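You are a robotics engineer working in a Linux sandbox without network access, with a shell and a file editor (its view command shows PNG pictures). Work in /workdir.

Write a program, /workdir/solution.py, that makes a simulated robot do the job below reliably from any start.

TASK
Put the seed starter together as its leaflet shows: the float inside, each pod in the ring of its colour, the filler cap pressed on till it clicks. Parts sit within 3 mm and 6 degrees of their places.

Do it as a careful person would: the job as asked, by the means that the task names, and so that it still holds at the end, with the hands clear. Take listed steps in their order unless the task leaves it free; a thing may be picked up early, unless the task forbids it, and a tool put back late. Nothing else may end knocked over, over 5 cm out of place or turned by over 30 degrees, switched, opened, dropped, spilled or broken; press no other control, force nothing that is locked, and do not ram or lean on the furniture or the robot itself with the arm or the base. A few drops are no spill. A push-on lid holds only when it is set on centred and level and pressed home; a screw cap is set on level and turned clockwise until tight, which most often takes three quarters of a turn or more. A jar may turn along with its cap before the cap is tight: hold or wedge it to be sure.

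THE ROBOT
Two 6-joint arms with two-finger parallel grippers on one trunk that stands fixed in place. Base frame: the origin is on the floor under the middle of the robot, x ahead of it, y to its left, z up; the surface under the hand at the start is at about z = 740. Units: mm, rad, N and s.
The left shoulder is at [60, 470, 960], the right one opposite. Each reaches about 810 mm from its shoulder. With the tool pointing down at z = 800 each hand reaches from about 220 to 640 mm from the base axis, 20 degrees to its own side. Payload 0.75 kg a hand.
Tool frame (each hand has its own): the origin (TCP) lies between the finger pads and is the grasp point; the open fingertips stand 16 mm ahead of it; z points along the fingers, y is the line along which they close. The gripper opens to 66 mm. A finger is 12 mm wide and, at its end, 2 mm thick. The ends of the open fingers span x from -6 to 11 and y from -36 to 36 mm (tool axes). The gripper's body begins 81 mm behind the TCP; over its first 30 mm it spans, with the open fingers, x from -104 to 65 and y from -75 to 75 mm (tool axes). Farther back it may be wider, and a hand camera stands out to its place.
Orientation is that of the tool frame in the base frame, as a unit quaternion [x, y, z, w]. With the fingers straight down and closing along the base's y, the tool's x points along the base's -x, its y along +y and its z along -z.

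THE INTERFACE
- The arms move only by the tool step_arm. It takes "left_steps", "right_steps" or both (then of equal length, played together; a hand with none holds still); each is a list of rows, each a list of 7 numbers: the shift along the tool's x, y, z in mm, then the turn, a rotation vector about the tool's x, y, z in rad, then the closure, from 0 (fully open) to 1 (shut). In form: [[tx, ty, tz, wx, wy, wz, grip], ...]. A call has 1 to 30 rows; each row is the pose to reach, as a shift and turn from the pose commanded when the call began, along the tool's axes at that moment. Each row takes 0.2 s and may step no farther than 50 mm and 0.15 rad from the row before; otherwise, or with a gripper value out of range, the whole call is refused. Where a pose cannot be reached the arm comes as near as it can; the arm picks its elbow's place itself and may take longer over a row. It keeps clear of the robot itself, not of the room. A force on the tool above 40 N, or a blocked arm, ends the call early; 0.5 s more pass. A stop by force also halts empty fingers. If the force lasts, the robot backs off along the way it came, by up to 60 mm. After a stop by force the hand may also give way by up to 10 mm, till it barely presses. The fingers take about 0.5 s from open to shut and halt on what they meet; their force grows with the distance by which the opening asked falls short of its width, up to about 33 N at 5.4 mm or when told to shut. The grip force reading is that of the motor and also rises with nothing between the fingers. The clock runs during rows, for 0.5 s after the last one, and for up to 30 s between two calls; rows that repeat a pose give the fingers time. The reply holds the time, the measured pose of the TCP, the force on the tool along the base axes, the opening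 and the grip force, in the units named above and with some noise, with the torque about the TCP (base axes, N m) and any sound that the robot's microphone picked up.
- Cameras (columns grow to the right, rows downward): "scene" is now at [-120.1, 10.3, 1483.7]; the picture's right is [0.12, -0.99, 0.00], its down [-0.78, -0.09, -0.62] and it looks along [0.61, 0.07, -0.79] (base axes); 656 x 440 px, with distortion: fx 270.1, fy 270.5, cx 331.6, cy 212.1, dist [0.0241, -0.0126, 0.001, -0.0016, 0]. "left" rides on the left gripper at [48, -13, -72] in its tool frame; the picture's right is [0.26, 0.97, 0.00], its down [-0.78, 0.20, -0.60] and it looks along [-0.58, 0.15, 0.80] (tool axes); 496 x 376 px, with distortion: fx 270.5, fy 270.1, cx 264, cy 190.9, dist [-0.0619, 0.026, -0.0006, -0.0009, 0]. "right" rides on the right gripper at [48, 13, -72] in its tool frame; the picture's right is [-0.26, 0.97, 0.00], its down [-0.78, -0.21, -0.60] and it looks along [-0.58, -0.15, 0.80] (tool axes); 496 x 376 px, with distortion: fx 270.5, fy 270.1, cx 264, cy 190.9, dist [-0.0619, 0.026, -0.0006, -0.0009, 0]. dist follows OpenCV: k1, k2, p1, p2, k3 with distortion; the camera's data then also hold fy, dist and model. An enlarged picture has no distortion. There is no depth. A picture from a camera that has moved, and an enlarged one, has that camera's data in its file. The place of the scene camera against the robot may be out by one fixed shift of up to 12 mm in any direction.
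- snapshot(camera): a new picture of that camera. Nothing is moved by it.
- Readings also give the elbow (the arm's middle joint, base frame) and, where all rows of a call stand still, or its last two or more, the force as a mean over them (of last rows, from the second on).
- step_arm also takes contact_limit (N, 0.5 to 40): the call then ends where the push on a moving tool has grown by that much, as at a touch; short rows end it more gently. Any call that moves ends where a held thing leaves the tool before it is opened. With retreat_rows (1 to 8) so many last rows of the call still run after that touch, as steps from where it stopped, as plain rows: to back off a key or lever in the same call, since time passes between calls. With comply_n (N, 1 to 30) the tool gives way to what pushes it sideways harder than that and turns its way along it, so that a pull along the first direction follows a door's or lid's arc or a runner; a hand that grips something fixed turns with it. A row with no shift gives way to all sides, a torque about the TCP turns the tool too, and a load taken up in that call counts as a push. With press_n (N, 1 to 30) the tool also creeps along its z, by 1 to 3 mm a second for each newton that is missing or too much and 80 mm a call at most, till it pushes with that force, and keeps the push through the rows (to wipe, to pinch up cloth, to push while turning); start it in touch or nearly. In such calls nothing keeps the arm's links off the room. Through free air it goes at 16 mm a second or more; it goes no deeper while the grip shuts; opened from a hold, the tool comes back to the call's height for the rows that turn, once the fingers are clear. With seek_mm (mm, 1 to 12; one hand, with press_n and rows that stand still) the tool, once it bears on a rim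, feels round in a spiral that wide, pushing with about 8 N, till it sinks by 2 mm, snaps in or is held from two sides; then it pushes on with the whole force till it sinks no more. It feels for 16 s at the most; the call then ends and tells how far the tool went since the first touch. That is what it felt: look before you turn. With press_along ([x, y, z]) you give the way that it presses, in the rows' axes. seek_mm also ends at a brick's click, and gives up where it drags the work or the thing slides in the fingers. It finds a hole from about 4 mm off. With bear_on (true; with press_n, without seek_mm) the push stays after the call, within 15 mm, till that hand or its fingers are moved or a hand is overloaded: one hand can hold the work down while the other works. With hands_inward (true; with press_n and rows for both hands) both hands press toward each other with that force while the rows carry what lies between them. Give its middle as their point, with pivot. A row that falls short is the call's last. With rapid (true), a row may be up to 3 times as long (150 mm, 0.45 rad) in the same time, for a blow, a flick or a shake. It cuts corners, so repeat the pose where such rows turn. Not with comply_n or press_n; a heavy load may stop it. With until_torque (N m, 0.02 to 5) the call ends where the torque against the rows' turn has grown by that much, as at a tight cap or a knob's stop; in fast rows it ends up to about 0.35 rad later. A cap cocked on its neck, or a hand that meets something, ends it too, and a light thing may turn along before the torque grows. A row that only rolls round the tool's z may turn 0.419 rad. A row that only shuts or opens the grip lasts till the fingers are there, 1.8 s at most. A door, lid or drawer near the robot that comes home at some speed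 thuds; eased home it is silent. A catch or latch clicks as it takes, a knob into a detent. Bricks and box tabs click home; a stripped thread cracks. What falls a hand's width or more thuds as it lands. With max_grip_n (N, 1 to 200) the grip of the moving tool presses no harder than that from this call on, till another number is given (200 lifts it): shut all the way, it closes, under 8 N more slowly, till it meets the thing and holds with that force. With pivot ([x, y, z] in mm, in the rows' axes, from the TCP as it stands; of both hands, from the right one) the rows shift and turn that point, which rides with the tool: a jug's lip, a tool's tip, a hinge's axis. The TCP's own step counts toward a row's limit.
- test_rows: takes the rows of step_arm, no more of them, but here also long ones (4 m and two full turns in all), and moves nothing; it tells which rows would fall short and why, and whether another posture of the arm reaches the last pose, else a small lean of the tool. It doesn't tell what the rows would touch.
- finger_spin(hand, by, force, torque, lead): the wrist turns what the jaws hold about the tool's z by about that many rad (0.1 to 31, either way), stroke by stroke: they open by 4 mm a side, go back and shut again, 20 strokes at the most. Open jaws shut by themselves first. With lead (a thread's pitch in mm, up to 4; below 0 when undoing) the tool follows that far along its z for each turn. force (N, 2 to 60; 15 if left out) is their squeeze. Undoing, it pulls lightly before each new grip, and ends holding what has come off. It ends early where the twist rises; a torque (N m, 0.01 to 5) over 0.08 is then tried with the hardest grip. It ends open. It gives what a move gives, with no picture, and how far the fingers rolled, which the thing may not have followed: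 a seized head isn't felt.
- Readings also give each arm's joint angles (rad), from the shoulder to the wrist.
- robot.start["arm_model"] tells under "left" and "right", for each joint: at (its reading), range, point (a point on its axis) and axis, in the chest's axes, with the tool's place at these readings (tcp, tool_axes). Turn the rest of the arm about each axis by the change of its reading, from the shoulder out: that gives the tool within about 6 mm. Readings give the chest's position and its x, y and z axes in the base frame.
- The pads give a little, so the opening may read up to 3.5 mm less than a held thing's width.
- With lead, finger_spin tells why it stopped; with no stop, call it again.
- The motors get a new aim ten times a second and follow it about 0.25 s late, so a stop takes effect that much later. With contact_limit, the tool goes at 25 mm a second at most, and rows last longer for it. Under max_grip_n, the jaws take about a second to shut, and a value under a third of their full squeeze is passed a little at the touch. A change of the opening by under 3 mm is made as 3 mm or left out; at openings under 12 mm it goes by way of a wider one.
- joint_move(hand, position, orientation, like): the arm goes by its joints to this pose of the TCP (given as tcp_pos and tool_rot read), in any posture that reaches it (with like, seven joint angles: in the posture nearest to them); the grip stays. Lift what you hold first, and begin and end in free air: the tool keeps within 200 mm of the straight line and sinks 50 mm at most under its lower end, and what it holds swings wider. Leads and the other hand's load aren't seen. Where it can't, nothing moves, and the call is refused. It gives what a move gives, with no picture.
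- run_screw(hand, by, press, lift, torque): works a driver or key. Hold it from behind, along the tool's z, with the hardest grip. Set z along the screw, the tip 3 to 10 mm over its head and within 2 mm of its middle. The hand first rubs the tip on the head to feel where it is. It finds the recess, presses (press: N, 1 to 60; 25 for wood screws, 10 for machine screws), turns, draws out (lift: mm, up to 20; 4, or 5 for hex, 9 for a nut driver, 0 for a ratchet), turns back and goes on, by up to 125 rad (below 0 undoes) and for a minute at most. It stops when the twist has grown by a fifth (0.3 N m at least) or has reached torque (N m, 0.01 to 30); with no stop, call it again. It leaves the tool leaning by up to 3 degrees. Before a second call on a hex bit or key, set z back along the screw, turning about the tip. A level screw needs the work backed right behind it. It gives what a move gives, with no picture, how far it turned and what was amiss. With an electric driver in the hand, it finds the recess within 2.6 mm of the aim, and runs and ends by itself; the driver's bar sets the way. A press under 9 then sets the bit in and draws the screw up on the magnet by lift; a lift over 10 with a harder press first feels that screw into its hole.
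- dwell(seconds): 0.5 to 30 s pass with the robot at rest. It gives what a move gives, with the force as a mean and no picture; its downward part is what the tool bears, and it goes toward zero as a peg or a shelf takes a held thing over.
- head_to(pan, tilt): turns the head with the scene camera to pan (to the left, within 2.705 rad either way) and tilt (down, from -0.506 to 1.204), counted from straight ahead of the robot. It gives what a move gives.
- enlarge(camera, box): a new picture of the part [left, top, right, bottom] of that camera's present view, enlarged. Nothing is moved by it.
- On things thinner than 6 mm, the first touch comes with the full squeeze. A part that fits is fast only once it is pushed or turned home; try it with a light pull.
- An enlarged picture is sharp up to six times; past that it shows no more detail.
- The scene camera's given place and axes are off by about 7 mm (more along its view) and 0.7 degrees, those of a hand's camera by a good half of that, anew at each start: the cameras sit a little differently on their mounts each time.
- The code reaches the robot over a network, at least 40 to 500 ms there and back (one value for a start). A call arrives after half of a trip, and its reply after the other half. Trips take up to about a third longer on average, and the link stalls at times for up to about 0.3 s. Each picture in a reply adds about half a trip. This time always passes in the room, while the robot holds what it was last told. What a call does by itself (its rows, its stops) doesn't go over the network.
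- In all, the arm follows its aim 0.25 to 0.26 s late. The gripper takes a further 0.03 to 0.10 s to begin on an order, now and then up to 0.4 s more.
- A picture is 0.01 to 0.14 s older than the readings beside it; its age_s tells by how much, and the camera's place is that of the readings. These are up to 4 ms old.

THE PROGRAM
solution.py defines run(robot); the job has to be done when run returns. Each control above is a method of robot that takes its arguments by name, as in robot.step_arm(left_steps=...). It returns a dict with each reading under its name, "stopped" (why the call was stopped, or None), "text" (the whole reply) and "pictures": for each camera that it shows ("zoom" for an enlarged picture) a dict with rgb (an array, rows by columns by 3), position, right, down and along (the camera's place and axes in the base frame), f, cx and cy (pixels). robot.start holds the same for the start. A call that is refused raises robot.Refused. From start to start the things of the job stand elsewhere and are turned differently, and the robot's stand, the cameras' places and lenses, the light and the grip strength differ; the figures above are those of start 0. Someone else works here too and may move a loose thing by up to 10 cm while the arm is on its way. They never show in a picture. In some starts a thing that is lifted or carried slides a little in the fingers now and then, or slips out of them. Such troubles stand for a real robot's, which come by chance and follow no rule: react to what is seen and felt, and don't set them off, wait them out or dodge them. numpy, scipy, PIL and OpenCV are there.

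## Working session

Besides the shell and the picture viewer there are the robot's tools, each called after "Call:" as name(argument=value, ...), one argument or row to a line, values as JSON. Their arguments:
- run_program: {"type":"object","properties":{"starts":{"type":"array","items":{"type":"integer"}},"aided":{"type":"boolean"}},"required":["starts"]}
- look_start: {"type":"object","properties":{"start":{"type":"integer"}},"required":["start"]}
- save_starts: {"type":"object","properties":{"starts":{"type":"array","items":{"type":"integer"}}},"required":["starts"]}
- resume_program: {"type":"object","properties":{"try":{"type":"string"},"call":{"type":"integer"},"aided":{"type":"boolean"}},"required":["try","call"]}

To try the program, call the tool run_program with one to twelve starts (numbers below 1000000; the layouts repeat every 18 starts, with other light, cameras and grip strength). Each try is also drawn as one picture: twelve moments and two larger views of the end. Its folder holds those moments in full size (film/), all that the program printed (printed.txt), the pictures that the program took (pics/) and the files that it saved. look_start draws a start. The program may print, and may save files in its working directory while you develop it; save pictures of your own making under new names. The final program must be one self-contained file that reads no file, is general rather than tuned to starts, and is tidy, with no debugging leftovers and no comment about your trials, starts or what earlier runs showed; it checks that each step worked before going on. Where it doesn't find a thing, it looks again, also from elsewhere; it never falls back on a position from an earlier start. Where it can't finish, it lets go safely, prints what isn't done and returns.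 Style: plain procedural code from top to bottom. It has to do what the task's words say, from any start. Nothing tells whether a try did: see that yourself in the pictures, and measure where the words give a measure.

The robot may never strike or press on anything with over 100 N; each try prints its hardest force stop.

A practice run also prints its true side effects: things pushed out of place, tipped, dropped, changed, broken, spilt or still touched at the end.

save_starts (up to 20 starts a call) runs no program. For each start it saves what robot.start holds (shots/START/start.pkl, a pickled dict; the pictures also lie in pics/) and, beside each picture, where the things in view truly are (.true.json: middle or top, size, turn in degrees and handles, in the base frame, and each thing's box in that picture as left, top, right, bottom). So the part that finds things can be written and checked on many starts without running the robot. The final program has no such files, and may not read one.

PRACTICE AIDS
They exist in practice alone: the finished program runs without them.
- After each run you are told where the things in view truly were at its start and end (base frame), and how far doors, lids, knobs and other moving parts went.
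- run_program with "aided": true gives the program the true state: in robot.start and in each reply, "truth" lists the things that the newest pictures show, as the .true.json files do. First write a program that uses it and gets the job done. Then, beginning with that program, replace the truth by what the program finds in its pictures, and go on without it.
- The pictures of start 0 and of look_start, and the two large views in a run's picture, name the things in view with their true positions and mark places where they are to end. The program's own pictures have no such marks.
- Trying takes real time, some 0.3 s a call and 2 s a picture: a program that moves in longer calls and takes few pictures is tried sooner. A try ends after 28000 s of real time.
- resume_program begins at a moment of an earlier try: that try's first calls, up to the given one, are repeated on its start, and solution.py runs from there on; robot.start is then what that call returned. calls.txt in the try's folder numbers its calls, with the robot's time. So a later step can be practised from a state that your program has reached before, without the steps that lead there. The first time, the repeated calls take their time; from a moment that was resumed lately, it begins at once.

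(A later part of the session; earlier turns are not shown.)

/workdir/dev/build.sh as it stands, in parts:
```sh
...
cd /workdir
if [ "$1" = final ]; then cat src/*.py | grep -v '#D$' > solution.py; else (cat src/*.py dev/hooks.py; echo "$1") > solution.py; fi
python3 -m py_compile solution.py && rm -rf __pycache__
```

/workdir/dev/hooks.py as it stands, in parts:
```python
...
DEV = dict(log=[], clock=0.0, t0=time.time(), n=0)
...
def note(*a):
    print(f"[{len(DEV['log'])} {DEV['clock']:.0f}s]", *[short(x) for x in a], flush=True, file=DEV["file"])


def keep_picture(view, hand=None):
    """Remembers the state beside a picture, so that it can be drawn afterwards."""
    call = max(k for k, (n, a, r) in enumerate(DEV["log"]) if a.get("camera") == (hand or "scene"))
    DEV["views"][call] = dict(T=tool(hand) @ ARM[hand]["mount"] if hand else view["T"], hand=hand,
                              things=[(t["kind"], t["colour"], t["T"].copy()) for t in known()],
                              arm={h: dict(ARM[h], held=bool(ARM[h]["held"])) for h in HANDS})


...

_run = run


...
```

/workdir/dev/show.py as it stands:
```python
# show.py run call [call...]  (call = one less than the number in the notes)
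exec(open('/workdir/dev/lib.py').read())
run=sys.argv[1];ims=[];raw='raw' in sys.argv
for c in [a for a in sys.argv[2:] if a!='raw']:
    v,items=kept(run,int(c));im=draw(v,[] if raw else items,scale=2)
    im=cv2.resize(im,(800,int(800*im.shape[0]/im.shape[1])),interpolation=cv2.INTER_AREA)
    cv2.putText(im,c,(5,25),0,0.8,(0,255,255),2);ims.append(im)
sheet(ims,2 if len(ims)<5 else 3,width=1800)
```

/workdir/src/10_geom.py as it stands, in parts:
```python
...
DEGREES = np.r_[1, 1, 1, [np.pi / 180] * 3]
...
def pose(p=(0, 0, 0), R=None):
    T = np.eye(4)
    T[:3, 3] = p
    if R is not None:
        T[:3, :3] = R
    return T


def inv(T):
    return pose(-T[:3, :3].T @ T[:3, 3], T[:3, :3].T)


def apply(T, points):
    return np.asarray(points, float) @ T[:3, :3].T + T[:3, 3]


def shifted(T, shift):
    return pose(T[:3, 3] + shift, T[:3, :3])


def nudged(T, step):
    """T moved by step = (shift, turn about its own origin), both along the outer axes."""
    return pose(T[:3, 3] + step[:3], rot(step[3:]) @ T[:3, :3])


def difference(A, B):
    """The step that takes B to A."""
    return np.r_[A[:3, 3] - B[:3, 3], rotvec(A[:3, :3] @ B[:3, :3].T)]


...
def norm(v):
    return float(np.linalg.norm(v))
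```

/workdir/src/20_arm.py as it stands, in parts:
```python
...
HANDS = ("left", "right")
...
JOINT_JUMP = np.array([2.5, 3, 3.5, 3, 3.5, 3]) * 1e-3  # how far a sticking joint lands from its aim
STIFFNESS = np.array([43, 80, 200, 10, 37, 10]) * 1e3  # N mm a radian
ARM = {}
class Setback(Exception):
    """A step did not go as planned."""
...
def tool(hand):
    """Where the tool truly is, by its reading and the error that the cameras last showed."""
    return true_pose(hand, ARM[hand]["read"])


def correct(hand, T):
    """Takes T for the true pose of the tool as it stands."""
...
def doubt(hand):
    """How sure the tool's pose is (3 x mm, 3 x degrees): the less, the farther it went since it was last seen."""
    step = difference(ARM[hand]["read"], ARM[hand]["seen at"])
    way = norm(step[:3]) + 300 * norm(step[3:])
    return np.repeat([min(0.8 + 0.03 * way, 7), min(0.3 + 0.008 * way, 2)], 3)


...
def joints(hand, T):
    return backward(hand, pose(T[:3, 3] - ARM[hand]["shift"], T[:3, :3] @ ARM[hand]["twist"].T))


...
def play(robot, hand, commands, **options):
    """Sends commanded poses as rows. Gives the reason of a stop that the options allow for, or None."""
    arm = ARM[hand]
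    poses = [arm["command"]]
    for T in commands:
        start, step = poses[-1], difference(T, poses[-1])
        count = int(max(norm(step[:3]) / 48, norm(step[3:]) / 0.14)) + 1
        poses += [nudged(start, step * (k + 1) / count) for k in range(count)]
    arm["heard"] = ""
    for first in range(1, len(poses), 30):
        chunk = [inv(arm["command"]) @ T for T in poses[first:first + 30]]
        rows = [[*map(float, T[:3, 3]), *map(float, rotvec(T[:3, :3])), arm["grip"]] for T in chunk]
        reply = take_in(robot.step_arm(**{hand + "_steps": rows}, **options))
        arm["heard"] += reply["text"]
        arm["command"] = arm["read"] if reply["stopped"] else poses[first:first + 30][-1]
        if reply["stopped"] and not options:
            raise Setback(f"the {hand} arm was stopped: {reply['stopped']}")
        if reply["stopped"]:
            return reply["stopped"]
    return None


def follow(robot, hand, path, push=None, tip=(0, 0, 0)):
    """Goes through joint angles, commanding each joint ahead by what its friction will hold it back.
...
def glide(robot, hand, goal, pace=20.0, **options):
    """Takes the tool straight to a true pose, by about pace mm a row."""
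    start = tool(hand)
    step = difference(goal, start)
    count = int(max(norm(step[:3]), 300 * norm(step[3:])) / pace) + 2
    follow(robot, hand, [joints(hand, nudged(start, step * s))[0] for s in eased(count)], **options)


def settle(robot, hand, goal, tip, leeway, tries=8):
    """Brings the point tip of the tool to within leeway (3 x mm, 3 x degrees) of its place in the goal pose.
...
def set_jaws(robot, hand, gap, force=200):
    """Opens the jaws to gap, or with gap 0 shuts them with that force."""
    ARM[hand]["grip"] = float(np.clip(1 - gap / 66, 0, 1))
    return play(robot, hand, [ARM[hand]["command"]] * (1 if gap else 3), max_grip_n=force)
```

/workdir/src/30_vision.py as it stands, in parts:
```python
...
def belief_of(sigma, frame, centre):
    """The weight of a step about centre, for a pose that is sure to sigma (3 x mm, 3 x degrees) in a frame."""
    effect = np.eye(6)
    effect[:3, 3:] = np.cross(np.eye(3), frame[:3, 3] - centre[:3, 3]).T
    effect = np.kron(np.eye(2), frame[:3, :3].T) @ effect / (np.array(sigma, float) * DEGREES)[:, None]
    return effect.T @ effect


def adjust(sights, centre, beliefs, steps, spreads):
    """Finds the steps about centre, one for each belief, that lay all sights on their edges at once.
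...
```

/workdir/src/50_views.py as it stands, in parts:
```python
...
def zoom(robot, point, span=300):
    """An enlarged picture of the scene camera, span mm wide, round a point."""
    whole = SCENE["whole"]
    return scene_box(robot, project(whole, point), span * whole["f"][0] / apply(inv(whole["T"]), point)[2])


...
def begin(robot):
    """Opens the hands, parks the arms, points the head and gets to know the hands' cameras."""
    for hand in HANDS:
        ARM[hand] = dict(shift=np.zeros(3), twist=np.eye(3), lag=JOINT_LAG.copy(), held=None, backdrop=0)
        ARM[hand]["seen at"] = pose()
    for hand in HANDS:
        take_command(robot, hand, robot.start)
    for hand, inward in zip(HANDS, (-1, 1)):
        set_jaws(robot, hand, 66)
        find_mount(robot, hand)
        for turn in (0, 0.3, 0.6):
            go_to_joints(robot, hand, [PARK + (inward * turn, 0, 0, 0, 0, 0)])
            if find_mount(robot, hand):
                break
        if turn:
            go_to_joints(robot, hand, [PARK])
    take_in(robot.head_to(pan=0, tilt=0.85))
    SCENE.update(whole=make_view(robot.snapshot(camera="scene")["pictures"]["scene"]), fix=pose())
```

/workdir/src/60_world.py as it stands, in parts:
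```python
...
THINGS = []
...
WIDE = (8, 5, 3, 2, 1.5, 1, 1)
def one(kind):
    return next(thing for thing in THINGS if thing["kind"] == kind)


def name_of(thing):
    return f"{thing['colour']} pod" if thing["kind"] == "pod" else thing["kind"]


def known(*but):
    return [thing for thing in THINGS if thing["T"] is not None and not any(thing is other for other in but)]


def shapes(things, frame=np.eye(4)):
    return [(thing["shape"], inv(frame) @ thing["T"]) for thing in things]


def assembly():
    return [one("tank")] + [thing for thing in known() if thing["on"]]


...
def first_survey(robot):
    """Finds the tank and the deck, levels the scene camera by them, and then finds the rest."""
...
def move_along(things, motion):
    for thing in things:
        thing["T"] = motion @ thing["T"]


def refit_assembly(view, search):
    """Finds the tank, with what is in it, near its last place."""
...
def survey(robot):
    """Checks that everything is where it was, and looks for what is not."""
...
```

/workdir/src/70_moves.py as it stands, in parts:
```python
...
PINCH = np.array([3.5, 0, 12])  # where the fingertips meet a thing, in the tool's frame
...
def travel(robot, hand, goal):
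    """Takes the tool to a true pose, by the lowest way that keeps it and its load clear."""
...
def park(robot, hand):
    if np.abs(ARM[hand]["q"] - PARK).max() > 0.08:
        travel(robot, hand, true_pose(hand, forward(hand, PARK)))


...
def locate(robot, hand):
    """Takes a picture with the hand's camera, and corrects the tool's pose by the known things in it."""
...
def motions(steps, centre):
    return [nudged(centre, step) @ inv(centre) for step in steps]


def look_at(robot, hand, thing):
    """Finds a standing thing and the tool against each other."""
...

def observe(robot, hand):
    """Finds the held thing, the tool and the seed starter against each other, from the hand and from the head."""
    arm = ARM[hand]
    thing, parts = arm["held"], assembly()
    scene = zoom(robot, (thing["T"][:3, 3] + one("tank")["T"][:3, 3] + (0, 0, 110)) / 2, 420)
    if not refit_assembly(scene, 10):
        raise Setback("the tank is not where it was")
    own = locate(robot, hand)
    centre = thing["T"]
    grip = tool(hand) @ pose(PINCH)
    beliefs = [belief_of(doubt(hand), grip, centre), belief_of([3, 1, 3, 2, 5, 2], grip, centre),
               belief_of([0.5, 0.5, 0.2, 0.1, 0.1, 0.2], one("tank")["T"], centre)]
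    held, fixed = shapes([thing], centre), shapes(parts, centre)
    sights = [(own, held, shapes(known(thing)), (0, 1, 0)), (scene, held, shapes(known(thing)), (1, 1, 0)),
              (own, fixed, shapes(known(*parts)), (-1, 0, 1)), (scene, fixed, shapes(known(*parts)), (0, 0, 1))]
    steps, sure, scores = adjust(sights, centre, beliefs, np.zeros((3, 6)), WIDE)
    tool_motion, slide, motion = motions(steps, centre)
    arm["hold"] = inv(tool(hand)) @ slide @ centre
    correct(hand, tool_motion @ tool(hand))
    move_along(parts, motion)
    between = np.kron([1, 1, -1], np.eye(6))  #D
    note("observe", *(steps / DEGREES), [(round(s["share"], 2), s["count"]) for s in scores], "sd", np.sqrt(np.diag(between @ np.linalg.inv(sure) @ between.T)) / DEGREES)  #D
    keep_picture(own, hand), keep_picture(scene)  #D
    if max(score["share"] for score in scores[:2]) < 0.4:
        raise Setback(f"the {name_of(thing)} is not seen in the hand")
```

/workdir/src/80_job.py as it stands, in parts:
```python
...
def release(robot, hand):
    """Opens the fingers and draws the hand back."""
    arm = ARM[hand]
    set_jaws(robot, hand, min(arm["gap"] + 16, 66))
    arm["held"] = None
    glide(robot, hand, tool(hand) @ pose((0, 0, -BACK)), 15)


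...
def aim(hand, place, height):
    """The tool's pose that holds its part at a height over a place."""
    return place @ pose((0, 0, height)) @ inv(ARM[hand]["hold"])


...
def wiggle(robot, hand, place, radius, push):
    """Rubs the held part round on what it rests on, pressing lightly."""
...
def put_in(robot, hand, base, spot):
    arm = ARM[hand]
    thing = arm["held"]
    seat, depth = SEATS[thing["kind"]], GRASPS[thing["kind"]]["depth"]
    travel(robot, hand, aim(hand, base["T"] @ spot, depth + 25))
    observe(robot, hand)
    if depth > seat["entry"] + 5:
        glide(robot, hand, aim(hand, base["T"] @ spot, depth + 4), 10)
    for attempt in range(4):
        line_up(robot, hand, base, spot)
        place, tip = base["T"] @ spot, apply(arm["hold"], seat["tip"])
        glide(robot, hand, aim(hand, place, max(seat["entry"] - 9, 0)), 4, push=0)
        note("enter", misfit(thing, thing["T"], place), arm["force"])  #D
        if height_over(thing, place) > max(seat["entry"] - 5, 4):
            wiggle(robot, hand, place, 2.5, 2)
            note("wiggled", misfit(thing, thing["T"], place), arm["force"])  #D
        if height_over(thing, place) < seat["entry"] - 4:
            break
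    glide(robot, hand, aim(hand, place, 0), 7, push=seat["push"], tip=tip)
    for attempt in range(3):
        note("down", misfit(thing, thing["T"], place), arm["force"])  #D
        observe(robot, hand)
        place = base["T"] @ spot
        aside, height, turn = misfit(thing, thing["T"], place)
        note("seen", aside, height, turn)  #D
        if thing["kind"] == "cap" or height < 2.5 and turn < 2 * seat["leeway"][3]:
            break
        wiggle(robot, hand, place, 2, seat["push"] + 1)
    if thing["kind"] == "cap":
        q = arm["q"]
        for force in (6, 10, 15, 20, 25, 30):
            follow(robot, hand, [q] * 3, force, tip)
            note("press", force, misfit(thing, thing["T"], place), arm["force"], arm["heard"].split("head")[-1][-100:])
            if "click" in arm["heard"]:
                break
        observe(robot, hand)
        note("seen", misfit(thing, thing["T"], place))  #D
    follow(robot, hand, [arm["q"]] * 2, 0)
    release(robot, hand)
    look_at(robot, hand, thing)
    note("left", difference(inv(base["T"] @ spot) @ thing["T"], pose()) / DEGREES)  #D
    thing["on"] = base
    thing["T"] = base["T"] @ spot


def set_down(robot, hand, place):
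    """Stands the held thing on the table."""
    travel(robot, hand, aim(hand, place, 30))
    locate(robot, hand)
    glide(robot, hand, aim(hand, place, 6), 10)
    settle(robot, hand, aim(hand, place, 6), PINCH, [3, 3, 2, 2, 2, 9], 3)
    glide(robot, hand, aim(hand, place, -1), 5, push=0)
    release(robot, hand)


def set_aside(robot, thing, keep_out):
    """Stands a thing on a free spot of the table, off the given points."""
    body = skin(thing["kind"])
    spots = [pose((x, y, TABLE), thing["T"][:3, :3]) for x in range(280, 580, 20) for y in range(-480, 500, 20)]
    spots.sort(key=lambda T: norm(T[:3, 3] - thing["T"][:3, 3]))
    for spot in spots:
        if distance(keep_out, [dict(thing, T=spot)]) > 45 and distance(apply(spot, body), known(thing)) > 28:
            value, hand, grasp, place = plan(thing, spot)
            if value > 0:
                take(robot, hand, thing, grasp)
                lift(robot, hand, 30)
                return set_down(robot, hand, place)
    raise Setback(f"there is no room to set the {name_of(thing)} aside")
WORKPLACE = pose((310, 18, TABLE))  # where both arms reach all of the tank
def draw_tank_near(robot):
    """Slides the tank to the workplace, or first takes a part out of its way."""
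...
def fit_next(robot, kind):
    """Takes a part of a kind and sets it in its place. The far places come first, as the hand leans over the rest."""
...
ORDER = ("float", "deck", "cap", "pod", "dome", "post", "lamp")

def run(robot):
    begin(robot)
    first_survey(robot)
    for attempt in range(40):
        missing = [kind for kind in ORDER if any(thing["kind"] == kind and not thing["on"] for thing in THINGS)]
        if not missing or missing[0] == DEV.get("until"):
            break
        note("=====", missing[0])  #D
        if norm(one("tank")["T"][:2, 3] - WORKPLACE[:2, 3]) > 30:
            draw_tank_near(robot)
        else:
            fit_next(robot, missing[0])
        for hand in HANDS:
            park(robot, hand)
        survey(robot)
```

View /workdir/start0/pics/000_scene.png

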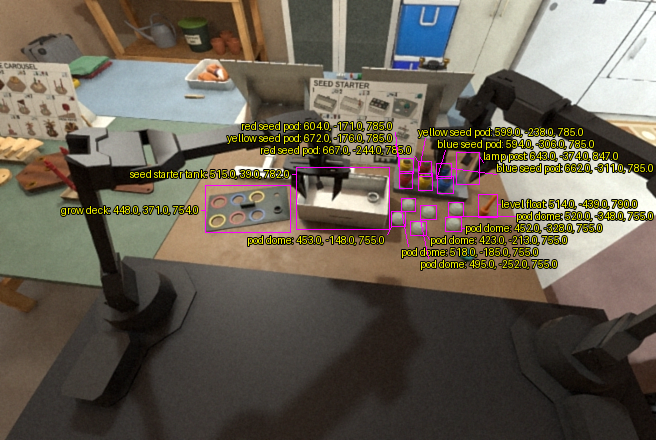

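```bash
cd /workdir; python3 - <<'E'
import re
def sub(f,a,b,n=1):
    s=open(f).read()
    assert a in s,(f,a)
    open(f,'w').write(s.replace(a,b) if n==0 else s.replace(a,b,n))
sub('src/20_arm.py','[43, 80, 200, 10, 37, 10]','[43, 265, 227, 10, 37, 10]')
sub('src/20_arm.py','''    arm["heard"] = ""\n''','')
sub('src/20_arm.py','''        arm["heard"] += reply["text"]\n''','''        arm["clicked"] |= "snap" in reply["text"] or "click" in reply["text"]\n''')
sub('src/50_views.py','held=None, backdrop=0)','held=None, backdrop=0,\n                         clicked=False)')
sub('src/60_world.py','''def assembly():
    return [one("tank")] + [thing for thing in known() if thing["on"]]
''','''def load_of(base):
    """A thing with all that sits in or on it."""
    return [base] + [part for thing in THINGS if thing["on"] is base for part in load_of(thing)]


def assembly():
    return load_of(one("tank"))
''')
s=open('src/70_moves.py').read()
i=s.index('def observe')
s=s[:i]+'''PLAY = dict(tank=[0.01] * 6, deck=[1, 1, 0.3, 0.1, 0.1, 0.4], pod=[1, 1, 0.4, 0.7, 0.7, 0.1], post=[0.5, 0.5, 1, 0.6, 0.6, 1])


def observe(robot, hand, base):
    """Finds the held thing, the tool and the part that is to take it against each other, from hand and head."""
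    arm = ARM[hand]
    thing, parts, seat = arm["held"], assembly(), load_of(base)
    rest = [part for part in parts if not any(part is other for other in seat)]
    scene = zoom(robot, (thing["T"][:3, 3] + one("tank")["T"][:3, 3] + (0, 0, 110)) / 2, 420)
    if not refit_assembly(scene, 10):
        raise Setback("the tank is not where it was")
    own = locate(robot, hand)
    centre = thing["T"]
    grip = tool(hand) @ pose(PINCH)
    beliefs = [belief_of(doubt(hand), grip, centre), belief_of([3, 1, 3, 2, 5, 2], grip, centre),
               belief_of([0.5, 0.5, 0.2, 0.1, 0.1, 0.2], one("tank")["T"], centre),
               belief_of(PLAY[base["kind"]], base["T"], centre)]
    sights = [(view, shapes(things, centre), shapes(known(*things)), np.add(signs, (from_head, 0, 0, 0)))
              for things, signs in (([thing], (0, 1, 0, 0)), (seat, (-1, 0, 1, 1)), (rest, (-1, 0, 1, 0)))
              for from_head, view in enumerate((own, scene))]
    steps, sure, scores = adjust(sights, centre, beliefs, np.zeros((4, 6)), WIDE)
    tool_motion, slide, motion, play_motion = motions(steps, centre)
    arm["hold"] = inv(tool(hand)) @ slide @ centre
    correct(hand, tool_motion @ tool(hand))
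    move_along(seat, play_motion)
    move_along(parts, motion)
    between = np.kron([1, 1, -1, -1], np.eye(6))  #D
    note("observe", *(steps / DEGREES), [(round(s["share"], 2), s["count"]) for s in scores], "sd", np.sqrt(np.diag(between @ np.linalg.inv(sure) @ between.T)) / DEGREES)  #D
    keep_picture(own, hand), keep_picture(scene)  #D
    if max(score["share"] for score in scores[:2]) < 0.4:
        raise Setback(f"the {name_of(thing)} is not seen in the hand")
'''
open('src/70_moves.py','w').write(s)
f='src/80_job.py'
sub(f,'observe(robot, hand)','observe(robot, hand, base)',0)
for k,a,b in (('float',1,3),('deck',2,5),('cap',3,8),('pod',1,3),('dome',1,3),('post',3,8),('lamp',2,6)):
    s=open(f).read()
    s,n=re.subn(r'("%s": dict\(entry.*push=)%d\)'%(k,a),r'\g<1>%d)'%b,s);assert n==1
    open(f,'w').write(s)
sub(f,'wiggle(robot, hand, place, 2.5, 2)','wiggle(robot, hand, place, 2.5, 4)')
sub(f,'seat["push"] + 1)','seat["push"] + 2)')
s=open(f).read()
i=s.index('    if thing["kind"] == "cap":\n        q =');j=s.index('def set_down')
s=s[:i]+'''    follow(robot, hand, [arm["q"]] * 2, 0)
    release(robot, hand)
    look_at(robot, hand, thing)
    step = difference(inv(base["T"] @ spot) @ thing["T"], pose())
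    note("left", step / DEGREES)  #D
    if thing["kind"] == "cap" and not arm["clicked"]:
        press_home(robot, hand, thing)
    thing["on"] = base
    thing["T"] = base["T"] @ spot @ nudged(pose(), step * (1, 1, 0, 0, 0, 1))


def press_home(robot, hand, cap):
    """Presses on the middle of the cap with shut fingers, harder and harder, till it clicks."""
    arm, tip = ARM[hand], (4.2, 0, 17.7)
    set_jaws(robot, hand, 0, 15)
    touch = pose(apply(cap["T"], (0, 0, 15)), tool(hand)[:3, :3]) @ pose(np.negative(tip))
    glide(robot, hand, shifted(touch, (0, 0, 8)), 10)
    settle(robot, hand, shifted(touch, (0, 0, 8)), tip, [1.5, 1.5, 3, 3, 3, 5], 4)
    glide(robot, hand, shifted(touch, (0, 0, -2)), 4, push=3, tip=tip)
    for force in (8, 12, 16, 20, 24, 28):
        if not arm["clicked"]:
            follow(robot, hand, [joints(hand, shifted(touch, (0, 0, -2)))[0]] * 2, force, tip)
            note("press", force, difference(tool(hand), touch) / DEGREES, arm["force"], arm["clicked"])  #D
    glide(robot, hand, shifted(touch, (0, 0, 50)), 12)
    set_jaws(robot, hand, 50)
    if not arm["clicked"]:
        raise Setback("the cap did not click")


'''+s[j:]
s=s.replace('''    travel(robot, hand, aim(hand, base["T"] @ spot, depth + 25))
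''','''    travel(robot, hand, aim(hand, base["T"] @ spot, depth + 25))
    arm["clicked"] = False
''')
i=s.index('def run(robot)')
s=s[:i]+'''def undone():
    return [thing for kind in ORDER for thing in THINGS if thing["kind"] == kind and not thing["on"]]


def run(robot):
    begin(robot)
    first_survey(robot)
    for attempt in range(40):
        if not undone():
            break
        note("=====", undone()[0]["kind"])  #D
        if norm(one("tank")["T"][:2, 3] - WORKPLACE[:2, 3]) > 30:
            draw_tank_near(robot)
        else:
            fit_next(robot, undone()[0]["kind"])
        for hand in HANDS:
            park(robot, hand)
        survey(robot)
'''
open(f,'w').write(s)
s=open('dev/hooks.py').read()
s=s.replace('_run = run\n','''_undone = undone


def undone():
    limit = DEV.get("limit", {})
    return [t for t in _undone() if sum(1 for o in THINGS if o["kind"] == t["kind"] and o["on"]) < limit.get(t["kind"], 9)]


_run = run
''')
open('dev/hooks.py','w').write(s)
E
dev/build.sh 'DEV["limit"]=dict(pod=2,dome=2)'
```

```text
(no output)
```

Call:
run_program(
  starts=[20],
)

```text
start 20: the program ran to its end; ended at 353 s after 222 calls; force stops 0; side effects: ss dome2 is still touched; picture: runs/014_start20/film.png
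truly, at the start (base frame, mm): seed starter tank middle [531.0, 20.0, 782.0], turned -94.0 degrees; level float middle [459.0, -356.0, 790.0], turned -73.0 degrees; grow deck middle [467.0, 386.0, 754.0], turned -88.0 degrees; red seed pod middle [676.0, -254.0, 785.0], turned -90.0 degrees; pod dome middle [440.0, -172.0, 755.0], turned -81.0 degrees; blue seed pod middle [608.0, -321.0, 785.0], turned -90.0 degrees; pod dome middle [349.0, -248.0, 755.0], turned -82.0 degrees; yellow seed pod middle [677.0, -186.0, 785.0], turned -90.0 degrees; pod dome middle [360.0, -343.0, 755.0], turned -69.0 degrees; yellow seed pod middle [608.0, -253.0, 785.0], turned -90.0 degrees; pod dome middle [511.0, -199.0, 755.0], turned -84.0 degrees; red seed pod middle [609.0, -185.0, 785.0], turned -90.0 degrees; pod dome middle [468.0, -265.0, 755.0], turned -75.0 degrees; blue seed pod middle [676.0, -322.0, 785.0], turned -90.0 degrees; pod dome middle [535.0, -351.0, 755.0], turned -118.0 degrees; lamp post middle [661.0, -385.0, 847.0], turned -90.0 degrees
truly, at the end (base frame, mm): seed starter tank middle [331.0, 19.0, 782.0], turned -89.0 degrees; level float middle [354.0, -82.0, 798.0], turned 138.0 degrees; grow deck middle [311.0, 18.0, 831.0], turned -89.0 degrees; red seed pod middle [675.0, -254.0, 785.0], turned -90.0 degrees; pod dome middle [440.0, -172.0, 755.0], turned -81.0 degrees; blue seed pod middle [607.0, -322.0, 785.0], turned -90.0 degrees; pod dome middle [349.0, -248.0, 755.0], turned -82.0 degrees; yellow seed pod middle [675.0, -186.0, 785.0], turned -90.0 degrees; pod dome middle [346.0, 120.0, 859.0], turned 43.0 degrees; yellow seed pod middle [268.0, 120.0, 816.0], turned -49.0 degrees; red seed pod middle [351.0, 121.0, 815.0], turned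 -23.0 degrees; pod dome middle [468.0, -265.0, 755.0], turned -75.0 degrees; blue seed pod middle [675.0, -322.0, 785.0], turned -90.0 degrees; pod dome middle [535.0, -351.0, 755.0], turned -118.0 degrees; lamp post middle [662.0, -386.0, 847.0], turned -90.0 degrees; grow lamp middle [677.0, 368.0, 753.0], turned -103.0 degrees
Traceback (most recent call last):
  File "solution.py", line 1585, in run
    _run(Logged(robot))
    ~~~~^^^^^^^^^^^^^^^
  File "solution.py", line 1519, in run
    fit_next(robot, undone()[0]["kind"])
    ~~~~~~~~^^^^^^^^^^^^^^^^^^^^^^^^^^^^
  File "solution.py", line 1498, in fit_next
    return put_in(robot, hand, base, spot)
  File "solution.py", line 1394, in put_in
    line_up(robot, hand, base, spot)
    ~~~~~~~^^^^^^^^^^^^^^^^^^^^^^^^^
  File "solution.py", line 1366, in line_up
    observe(robot, hand, base)
    ~~~~~~~^^^^^^^^^^^^^^^^^^^
  File "solution.py", line 1214, in observe
    raise Setback("the tank is not where it was")
<run_path>.Setback: the tank is not where it was
```

```bash
cd /workdir; grep -v "found\|settle\|locate\|mount\|travel\|look_at" runs/014_start20/notes.txt | cut -c1-330
```

```text
[20 16s] level [0.0 0.0 10.2 0.2 0.6 0.0]
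[20 16s] rings (red blue yellow yellow red blue)
[20 16s] ===== float
[20 16s] plan tank 7.80 left
[32 44s] shut tank 9.90 20.00
[42 57s] assembly [2.3 -2.2 -0.0 -0.0 0.0 1.5] 0.32 0.74 True
[42 57s] ===== float
[42 57s] plan float [461.1 -359.2 740.0] 9.58 right 0.00
[49 74s] shut float 10.70 19.80
[53 88s] assembly [-0.0 -0.2 -0.0 -0.0 0.0 0.1] 0.65 0.67 False
[54 88s] observe [-0.2 -0.4 0.5 -0.3 0.1 -0.1] [0.7 -0.0 0.7 0.3 -0.2 -0.0] [-0.1 -0.2 -0.0 0.0 0.0 -0.0] [0.0 -0.0 -0.0 0.0 0.0 -0.0] ((0.97 81) (1.00 16) (0.53 238) (0.61 491) (0.00 0) (0.00 0)) sd [0.2 0.2 0.4 0.4 0.2 2.0]
[56 92s] assembly [0.2 0.2 0.0 -0.0 0.0 0.1] 0.67 0.72 False
[57 92s] observe [0.2 -0.3 -0.2 0.2 0.0 0.1] [-0.2 0.0 0.1 0.0 0.1 -0.0] [0.1 0.1 0.0 -0.0 0.0 0.0] [0.0 0.0 0.0 -0.0 0.0 0.0] ((0.96 77) (0.00 0) (0.46 198) (0.73 542) (0.00 0) (0.00 0)) sd [0.2 0.3 1.0 0.4 0.2 2.0]
[57 92s] lined [-0.4 0.7 1.0 -0.1 -0.1 0.0]
[58 95s] enter (1.03 6.70 0.20) [0.1 -0.3 2.1]
[59 97s] down (0.24 0.19 0.02) [0.6 0.3 7.3]
[60 97s] assembly [0.3 0.1 0.0 -0.0 0.0 0.2] 0.70 0.70 False
[61 97s] observe [0.4 0.0 -0.1 0.0 -0.1 -0.1] [-0.8 0.0 -0.4 -0.1 0.4 -0.1] [0.3 0.1 0.0 -0.0 0.0 0.1] [0.0 0.0 0.0 -0.0 0.0 0.0] ((0.86 57) (0.00 0) (0.42 199) (0.72 491) (0.00 0) (0.00 0)) sd [0.3 0.4 0.9 0.4 0.2 2.0]
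[61 97s] seen 0.64 -0.30 0.32
[65 104s] left [0.8 -0.9 -0.5 -0.8 -0.4 -0.2]
[72 111s] assembly [-0.2 0.1 -0.0 -0.0 0.0 -0.1] 0.74 0.74 False
[72 111s] ===== deck
[72 111s] plan deck [465.0 383.5 740.9] 9.01 left 10.00
[79 128s] shut deck 13.70 19.40
[82 134s] assembly [0.4 0.4 0.0 0.0 0.0 -0.2] 0.61 0.60 False
[83 134s] observe [-0.4 -5.9 4.7 -1.8 -0.5 0.0] [0.0 -0.5 -0.6 -0.1 -0.3 -0.1] [0.2 0.2 0.0 -0.0 0.0 -0.1] [0.0 0.0 0.0 -0.0 0.0 -0.0] ((0.90 363) (0.98 662) (0.00 0) (0.60 207) (0.00 0) (0.00 0)) sd [0.4 0.3 0.6 0.2 0.2 0.1]
[89 143s] assembly [-0.7 -0.1 0.2 0.0 0.0 0.1] 0.62 0.78 True
[90 143s] observe [-0.3 -0.2 0.2 0.3 0.1 -0.1] [0.0 -0.0 -0.0 -0.0 0.0 -0.0] [0.0 -0.2 0.1 0.0 -0.0 -0.0] [-0.0 -0.0 0.0 0.0 -0.0 -0.0] ((0.87 350) (0.92 612) (0.79 19) (0.74 370) (0.00 0) (0.00 0)) sd [0.3 0.2 0.4 0.2 0.1 0.1]
[90 143s] lined [-1.0 -0.6 1.9 -0.0 0.3 0.4]
[91 146s] enter (1.18 6.16 0.52) [-2.4 5.3 11.4]
[92 151s] wiggled (1.54 0.80 0.76) [4.7 -7.8 -0.1]
[93 152s] down (1.08 0.78 0.55) [0.6 -2.6 4.6]
[94 152s] assembly [0.1 0.6 -0.0 -0.0 0.1 -0.1] 0.79 0.83 True
[95 152s] observe [-0.7 -0.0 -0.2 0.2 -0.0 0.2] [-0.1 -0.1 0.4 -0.3 0.3 0.1] [-0.0 -0.1 -0.1 -0.0 0.0 -0.0] [0.0 0.0 -0.0 -0.0 0.0 -0.0] ((0.92 370) (0.74 419) (0.57 84) (0.82 413) (0.00 0) (0.00 0)) sd [0.1 0.2 0.1 0.1 0.1 0.1]
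[95 152s] seen 1.16 1.11 0.27
[99 158s] left [-1.7 0.3 2.6 0.5 0.2 0.2]
[106 163s] assembly [1.2 0.2 0.0 0.0 -0.0 -0.4] 0.68 0.72 False
[106 163s] ===== cap
[106 163s] plan cap [482.7 -475.0 740.1] 9.60 right 0.00
[113 180s] shut cap 39.10 20.10
[116 186s] assembly [1.1 0.1 0.0 0.0 -0.0 -0.4] 0.64 0.69 False
[117 186s] observe [0.9 0.2 -0.1 0.1 -0.0 -0.0] [-0.0 0.0 0.4 -2.5 -4.4 1.0] [-0.2 0.4 0.1 -0.0 0.0 -0.0] [0.7 -0.2 0.1 0.0 -0.0 -0.3] ((0.94 80) (0.89 16) (0.91 159) (0.83 593) (0.66 113) (0.90 487)) sd [0.2 0.2 0.3 1.0 1.2 1.5]
[119 190s] assembly [0.1 0.1 0.0 -0.0 0.0 0.0] 0.86 0.86 False
[120 190s] observe [0.2 0.2 0.7 0.3 -0.1 -0.2] [-0.0 0.1 -0.8 1.2 3.3 0.4] [-0.0 0.0 0.1 -0.0 0.0 0.0] [0.1 -0.1 -0.0 0.0 -0.0 0.0] ((0.86 70) (1.00 21) (0.91 166) (0.83 617) (0.68 124) (0.88 481)) sd [0.1 0.2 0.3 0.9 0.8 1.4]
[120 190s] lined [-0.1 -0.8 0.7 -1.1 -3.3 -0.2]
[121 193s] enter (2.15 4.41 0.51) [-1.0 0.4 5.5]
[122 195s] down (1.76 2.18 0.32) [0.0 0.8 15.5]
[123 195s] assembly [-0.1 -0.1 0.0 -0.0 0.0 -0.0] 0.85 0.85 False
[124 195s] observe [0.2 -0.7 -0.4 -0.3 0.0 -0.1] [0.8 -1.0 4.5 -1.7 -7.0 -0.9] [-0.1 -0.0 0.1 -0.0 0.0 -0.0] [0.1 0.0 0.0 -0.0 -0.0 0.0] ((0.81 62) (0.89 8) (0.91 160) (0.84 623) (0.57 107) (0.87 469)) sd [0.2 0.1 0.2 1.5 1.4 1.8]
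[124 195s] seen 0.56 6.26 7.15
[128 202s] left [0.5 0.2 4.4 -7.0 -2.0 -1.0]
[132 211s] press 8 [0.6 0.6 -1.9 0.0 -0.2 -0.0] [1.2 2.2 16.1] False
[133 212s] !! step_arm None (heard: snap)
[133 212s] press 12 [-0.2 -0.0 -2.7 -0.0 -0.1 -0.0] [0.6 0.8 16.1] True
[142 220s] assembly [-0.1 -0.7 0.0 -0.0 -0.0 0.1] 0.82 0.83 False
[142 220s] ===== pod
[142 220s] plan red pod [609.7 -187.1 747.0] 4.81 right 35.00
[149 236s] shut red pod 43.00 11.80
[152 243s] assembly [-0.3 -0.4 0.0 -0.0 0.0 -0.0] 0.79 0.77 False
[153 243s] observe [-0.3 -0.5 0.6 -0.0 -0.0 -0.1] [0.3 0.9 -0.9 0.4 -0.1 -0.0] [0.2 0.2 -0.0 -0.0 0.0 0.0] [-0.3 -0.4 0.1 -0.0 -0.0 -0.1] ((0.73 136) (0.00 0) (1.00 38) (0.82 623) (0.99 84) (0.79 391)) sd [0.4 0.4 0.4 0.5 0.4 2.0]
[155 246s] assembly [0.0 0.0 0.1 -0.0 0.0 0.0] 0.82 0.83 False
[156 246s] observe [0.6 0.1 0.1 -0.1 0.1 0.1] [0.2 0.3 0.1 0.3 -0.2 0.0] [0.0 0.1 0.1 -0.0 -0.0 -0.0] [-0.2 -0.1 0.1 -0.0 -0.0 0.0] ((0.82 152) (0.00 0) (0.45 68) (0.84 581) (1.00 128) (0.82 347)) sd [0.2 0.3 0.3 0.3 0.3 2.0]
[156 246s] lined [-1.8 0.3 1.8 -0.3 0.3 0.1]
[157 250s] enter (0.84 36.12 0.32) [1.0 0.3 1.4]
[158 252s] down (2.15 -0.19 0.49) [1.0 0.9 6.8]
[159 252s] assembly [-0.4 -0.3 0.0 0.0 0.0 0.2] 0.82 0.79 False
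[160 252s] observe [0.5 -1.1 0.2 0.3 0.2 0.1] [-4.1 -7.3 2.6 -1.5 0.9 -0.0] [0.2 0.2 0.1 -0.0 0.0 -0.1] [-0.7 -0.3 0.0 -0.0 0.0 0.2] ((0.49 62) (0.00 0) (0.67 201) (0.81 404) (0.96 92) (0.85 298)) sd [0.6 0.6 0.3 0.4 0.5 2.0]
[160 252s] seen 9.47 2.44 2.13
[164 260s] left [-3.1 0.5 0.8 0.2 1.3 -0.0]
[171 266s] assembly [0.0 0.1 0.0 -0.0 0.0 -0.0] 0.81 0.81 False
[171 266s] ===== pod
[171 266s] plan yellow pod [608.7 -255.5 747.8] 5.38 right 30.00
[178 282s] shut yellow pod 43.00 12.20
[181 289s] assembly [0.0 0.0 0.0 -0.0 0.0 0.0] 0.93 0.93 False
[182 289s] observe [-0.1 -0.0 -0.0 0.1 -0.1 -0.0] [0.6 0.2 0.2 0.8 -1.6 -0.1] [0.1 0.0 0.0 -0.0 0.0 -0.0] [-0.1 -0.0 -0.0 -0.0 0.0 -0.0] ((0.60 113) (0.00 0) (0.76 213) (0.92 109) (0.91 112) (0.94 162)) sd [0.4 0.2 0.4 0.3 0.3 2.0]
[184 293s] assembly [-0.0 -0.1 0.0 -0.0 0.0 -0.1] 0.92 0.93 False
[185 293s] observe [-0.2 -0.5 0.2 -0.2 0.0 -0.1] [-0.7 -0.1 0.2 0.1 0.3 -0.0] [0.1 0.1 0.0 -0.0 0.0 -0.0] [-0.2 -0.1 0.0 -0.0 0.0 0.1] ((0.60 112) (0.00 0) (0.80 243) (0.96 102) (0.92 112) (0.90 151)) sd [0.4 0.2 0.3 0.3 0.3 2.0]
[185 293s] lined [0.1 -0.3 0.4 0.0 -0.3 0.0]
[186 296s] enter (1.14 37.24 0.64) [0.3 0.6 1.7]
[187 298s] down (1.74 0.24 0.83) [-0.3 1.0 9.2]
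[188 298s] assembly [0.2 1.0 0.0 -0.0 -0.0 -0.4] 0.84 0.89 False
[189 298s] observe [0.9 -0.2 0.1 0.1 0.0 -0.4] [4.0 2.4 -0.3 1.8 -3.0 0.0] [0.1 0.1 0.0 0.0 -0.0 -0.0] [0.1 0.1 -0.0 0.0 0.0 -0.0] ((0.71 84) (0.00 0) (0.65 249) (0.00 0) (0.79 132) (0.86 89)) sd [0.7 0.4 0.3 0.4 0.4 2.0]
[189 298s] seen 3.28 0.01 3.18
[193 305s] left [3.5 -0.4 0.2 -0.3 -3.1 -0.6]
[200 312s] assembly [-0.1 -0.2 -0.0 -0.0 0.0 0.1] 0.76 0.76 False
[200 312s] ===== dome
[200 312s] plan dome [362.8 -347.2 739.6] 5.35 right 30.00
[207 330s] shut dome 41.50 7.70
[210 338s] assembly [0.2 -0.0 -0.1 0.0 0.0 0.1] 0.72 0.72 False
[211 338s] observe [1.2 1.8 -1.2 -0.2 0.0 -0.0] [0.3 -0.4 -0.1 -1.5 0.4 0.1] [0.1 -0.1 -0.0 0.0 0.0 -0.1] [1.7 2.2 0.6 -0.2 0.1 0.0] ((0.68 65) (0.00 0) (0.73 73) (0.75 11) (0.63 130) (0.65 834)) sd [0.4 0.4 0.4 0.7 0.8 2.0]
[218 348s] assembly [0.5 -1.3 -0.0 0.0 0.0 -0.5] 0.39 0.45 True
[219 348s] observe [-0.9 -4.1 4.7 -0.2 1.4 -0.8] [1.8 2.0 -1.4 2.0 -2.9 0.3] [-0.4 0.5 -0.1 -0.0 -0.0 0.1] [-3.9 -3.0 -0.1 1.2 -0.9 0.0] ((0.66 67) (0.00 0) (0.46 23) (0.00 0) (0.60 225) (0.26 302)) sd [0.3 0.4 0.4 1.0 0.8 2.0]
[219 348s] lined [-4.4 -0.6 -0.7 -0.1 0.4 -0.2]
[222 352s] assembly [4.5 -10.3 0.0 0.0 0.0 -4.5] 0.03 0.18 True
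[222 352s] real 309.43 cpu 32.84
```

View /workdir/runs/014_start20/film.png

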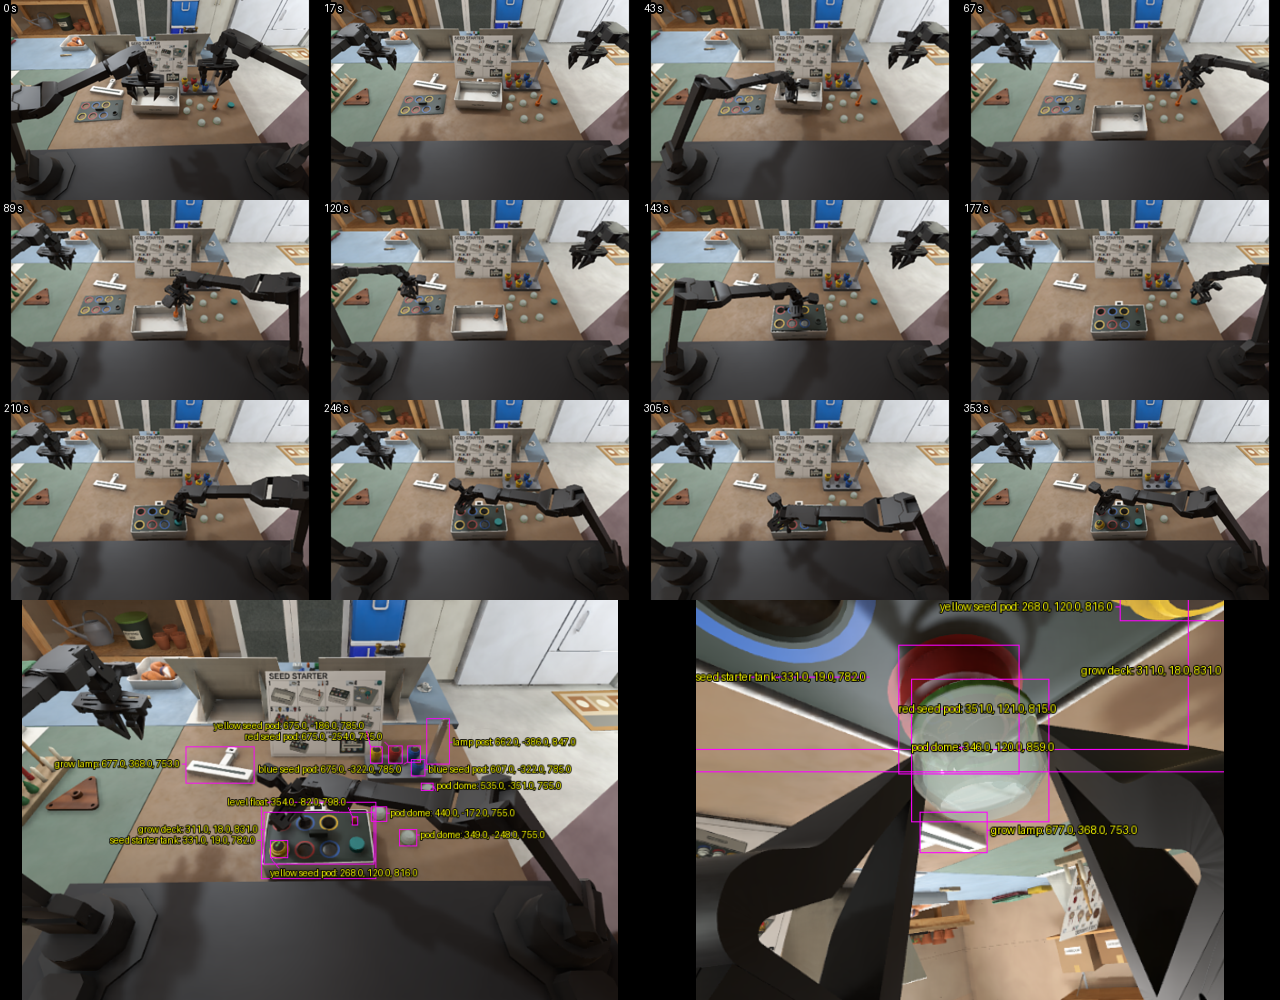

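```bash
cd /workdir; python3 dev/show.py 014_start20 209 210 217 218; cp pics/a.png pics/b.png;  python3 dev/show.py 014_start20 221 159 163 192; grep -n "" runs/014_start20/notes.txt | tail -22 | cut -c1-200
```

```text
192:[204 325s]   settle [-0.6 -1.0 -0.5 0.2 0.5 0.4]
193:[206 327s] look_at dome [0.2 -0.1 0.0 -0.2 -0.5 -0.0] [0.3 0.2 0.0 0.2 0.4 0.0] ((0.79 99) (0.00 0))
194:[206 327s]   settle [-0.8 -0.6 -1.1 0.1 1.0 -0.0]
195:[207 330s] shut dome 41.50 7.70
196:[208 332s] travel right [348.2 114.9 903.2] height 920.52 spare 0 (36 25)
197:[210 338s] assembly [0.2 -0.0 -0.1 0.0 0.0 0.1] 0.72 0.72 False
198:[211 338s] locate 4 [-0.4 4.0 6.0 1.6 1.2 1.1] 0.64 243
199:[211 338s] observe [1.2 1.8 -1.2 -0.2 0.0 -0.0] [0.3 -0.4 -0.1 -1.5 0.4 0.1] [0.1 -0.1 -0.0 0.0 0.0 -0.1] [1.7 2.2 0.6 -0.2 0.1 0.0] ((0.68 65) (0.00 0) (0.73 73) (0.75 11) (0.63 130) (0.65 834)) 
200:[212 343s]   settle [-1.2 1.6 -3.0 0.7 -0.5 0.4]
201:[213 344s]   settle [0.6 1.8 4.9 1.1 -0.7 0.2]
202:[214 345s]   settle [1.4 -0.2 4.9 0.5 -0.8 -0.1]
203:[215 346s]   settle [0.1 -0.4 2.6 0.5 -0.2 -0.4]
204:[216 347s]   settle [0.1 -0.4 2.6 0.5 -0.2 -0.4]
205:[217 348s]   settle [0.1 -0.4 2.6 0.5 -0.2 -0.4]
206:[218 348s] assembly [0.5 -1.3 -0.0 0.0 0.0 -0.5] 0.39 0.45 True
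207:[219 348s] observe [-0.9 -4.1 4.7 -0.2 1.4 -0.8] [1.8 2.0 -1.4 2.0 -2.9 0.3] [-0.4 0.5 -0.1 -0.0 -0.0 0.1] [-3.9 -3.0 -0.1 1.2 -0.9 0.0] ((0.66 67) (0.00 0) (0.46 23) (0.00 0) (0.60 225) (0.26 302
208:[219 348s] lined [-4.4 -0.6 -0.7 -0.1 0.4 -0.2]
209:[219 348s]   settle [-4.5 -0.7 -0.6 -0.1 0.4 -0.2]
210:[220 351s]   settle [-0.8 0.9 0.2 0.4 -0.5 -0.7]
211:[221 352s]   settle [0.7 0.4 -0.1 0.2 -0.8 -0.6]
212:[222 352s] assembly [4.5 -10.3 0.0 0.0 0.0 -4.5] 0.03 0.18 True
213:[222 352s] real 309.43 cpu 32.84
```

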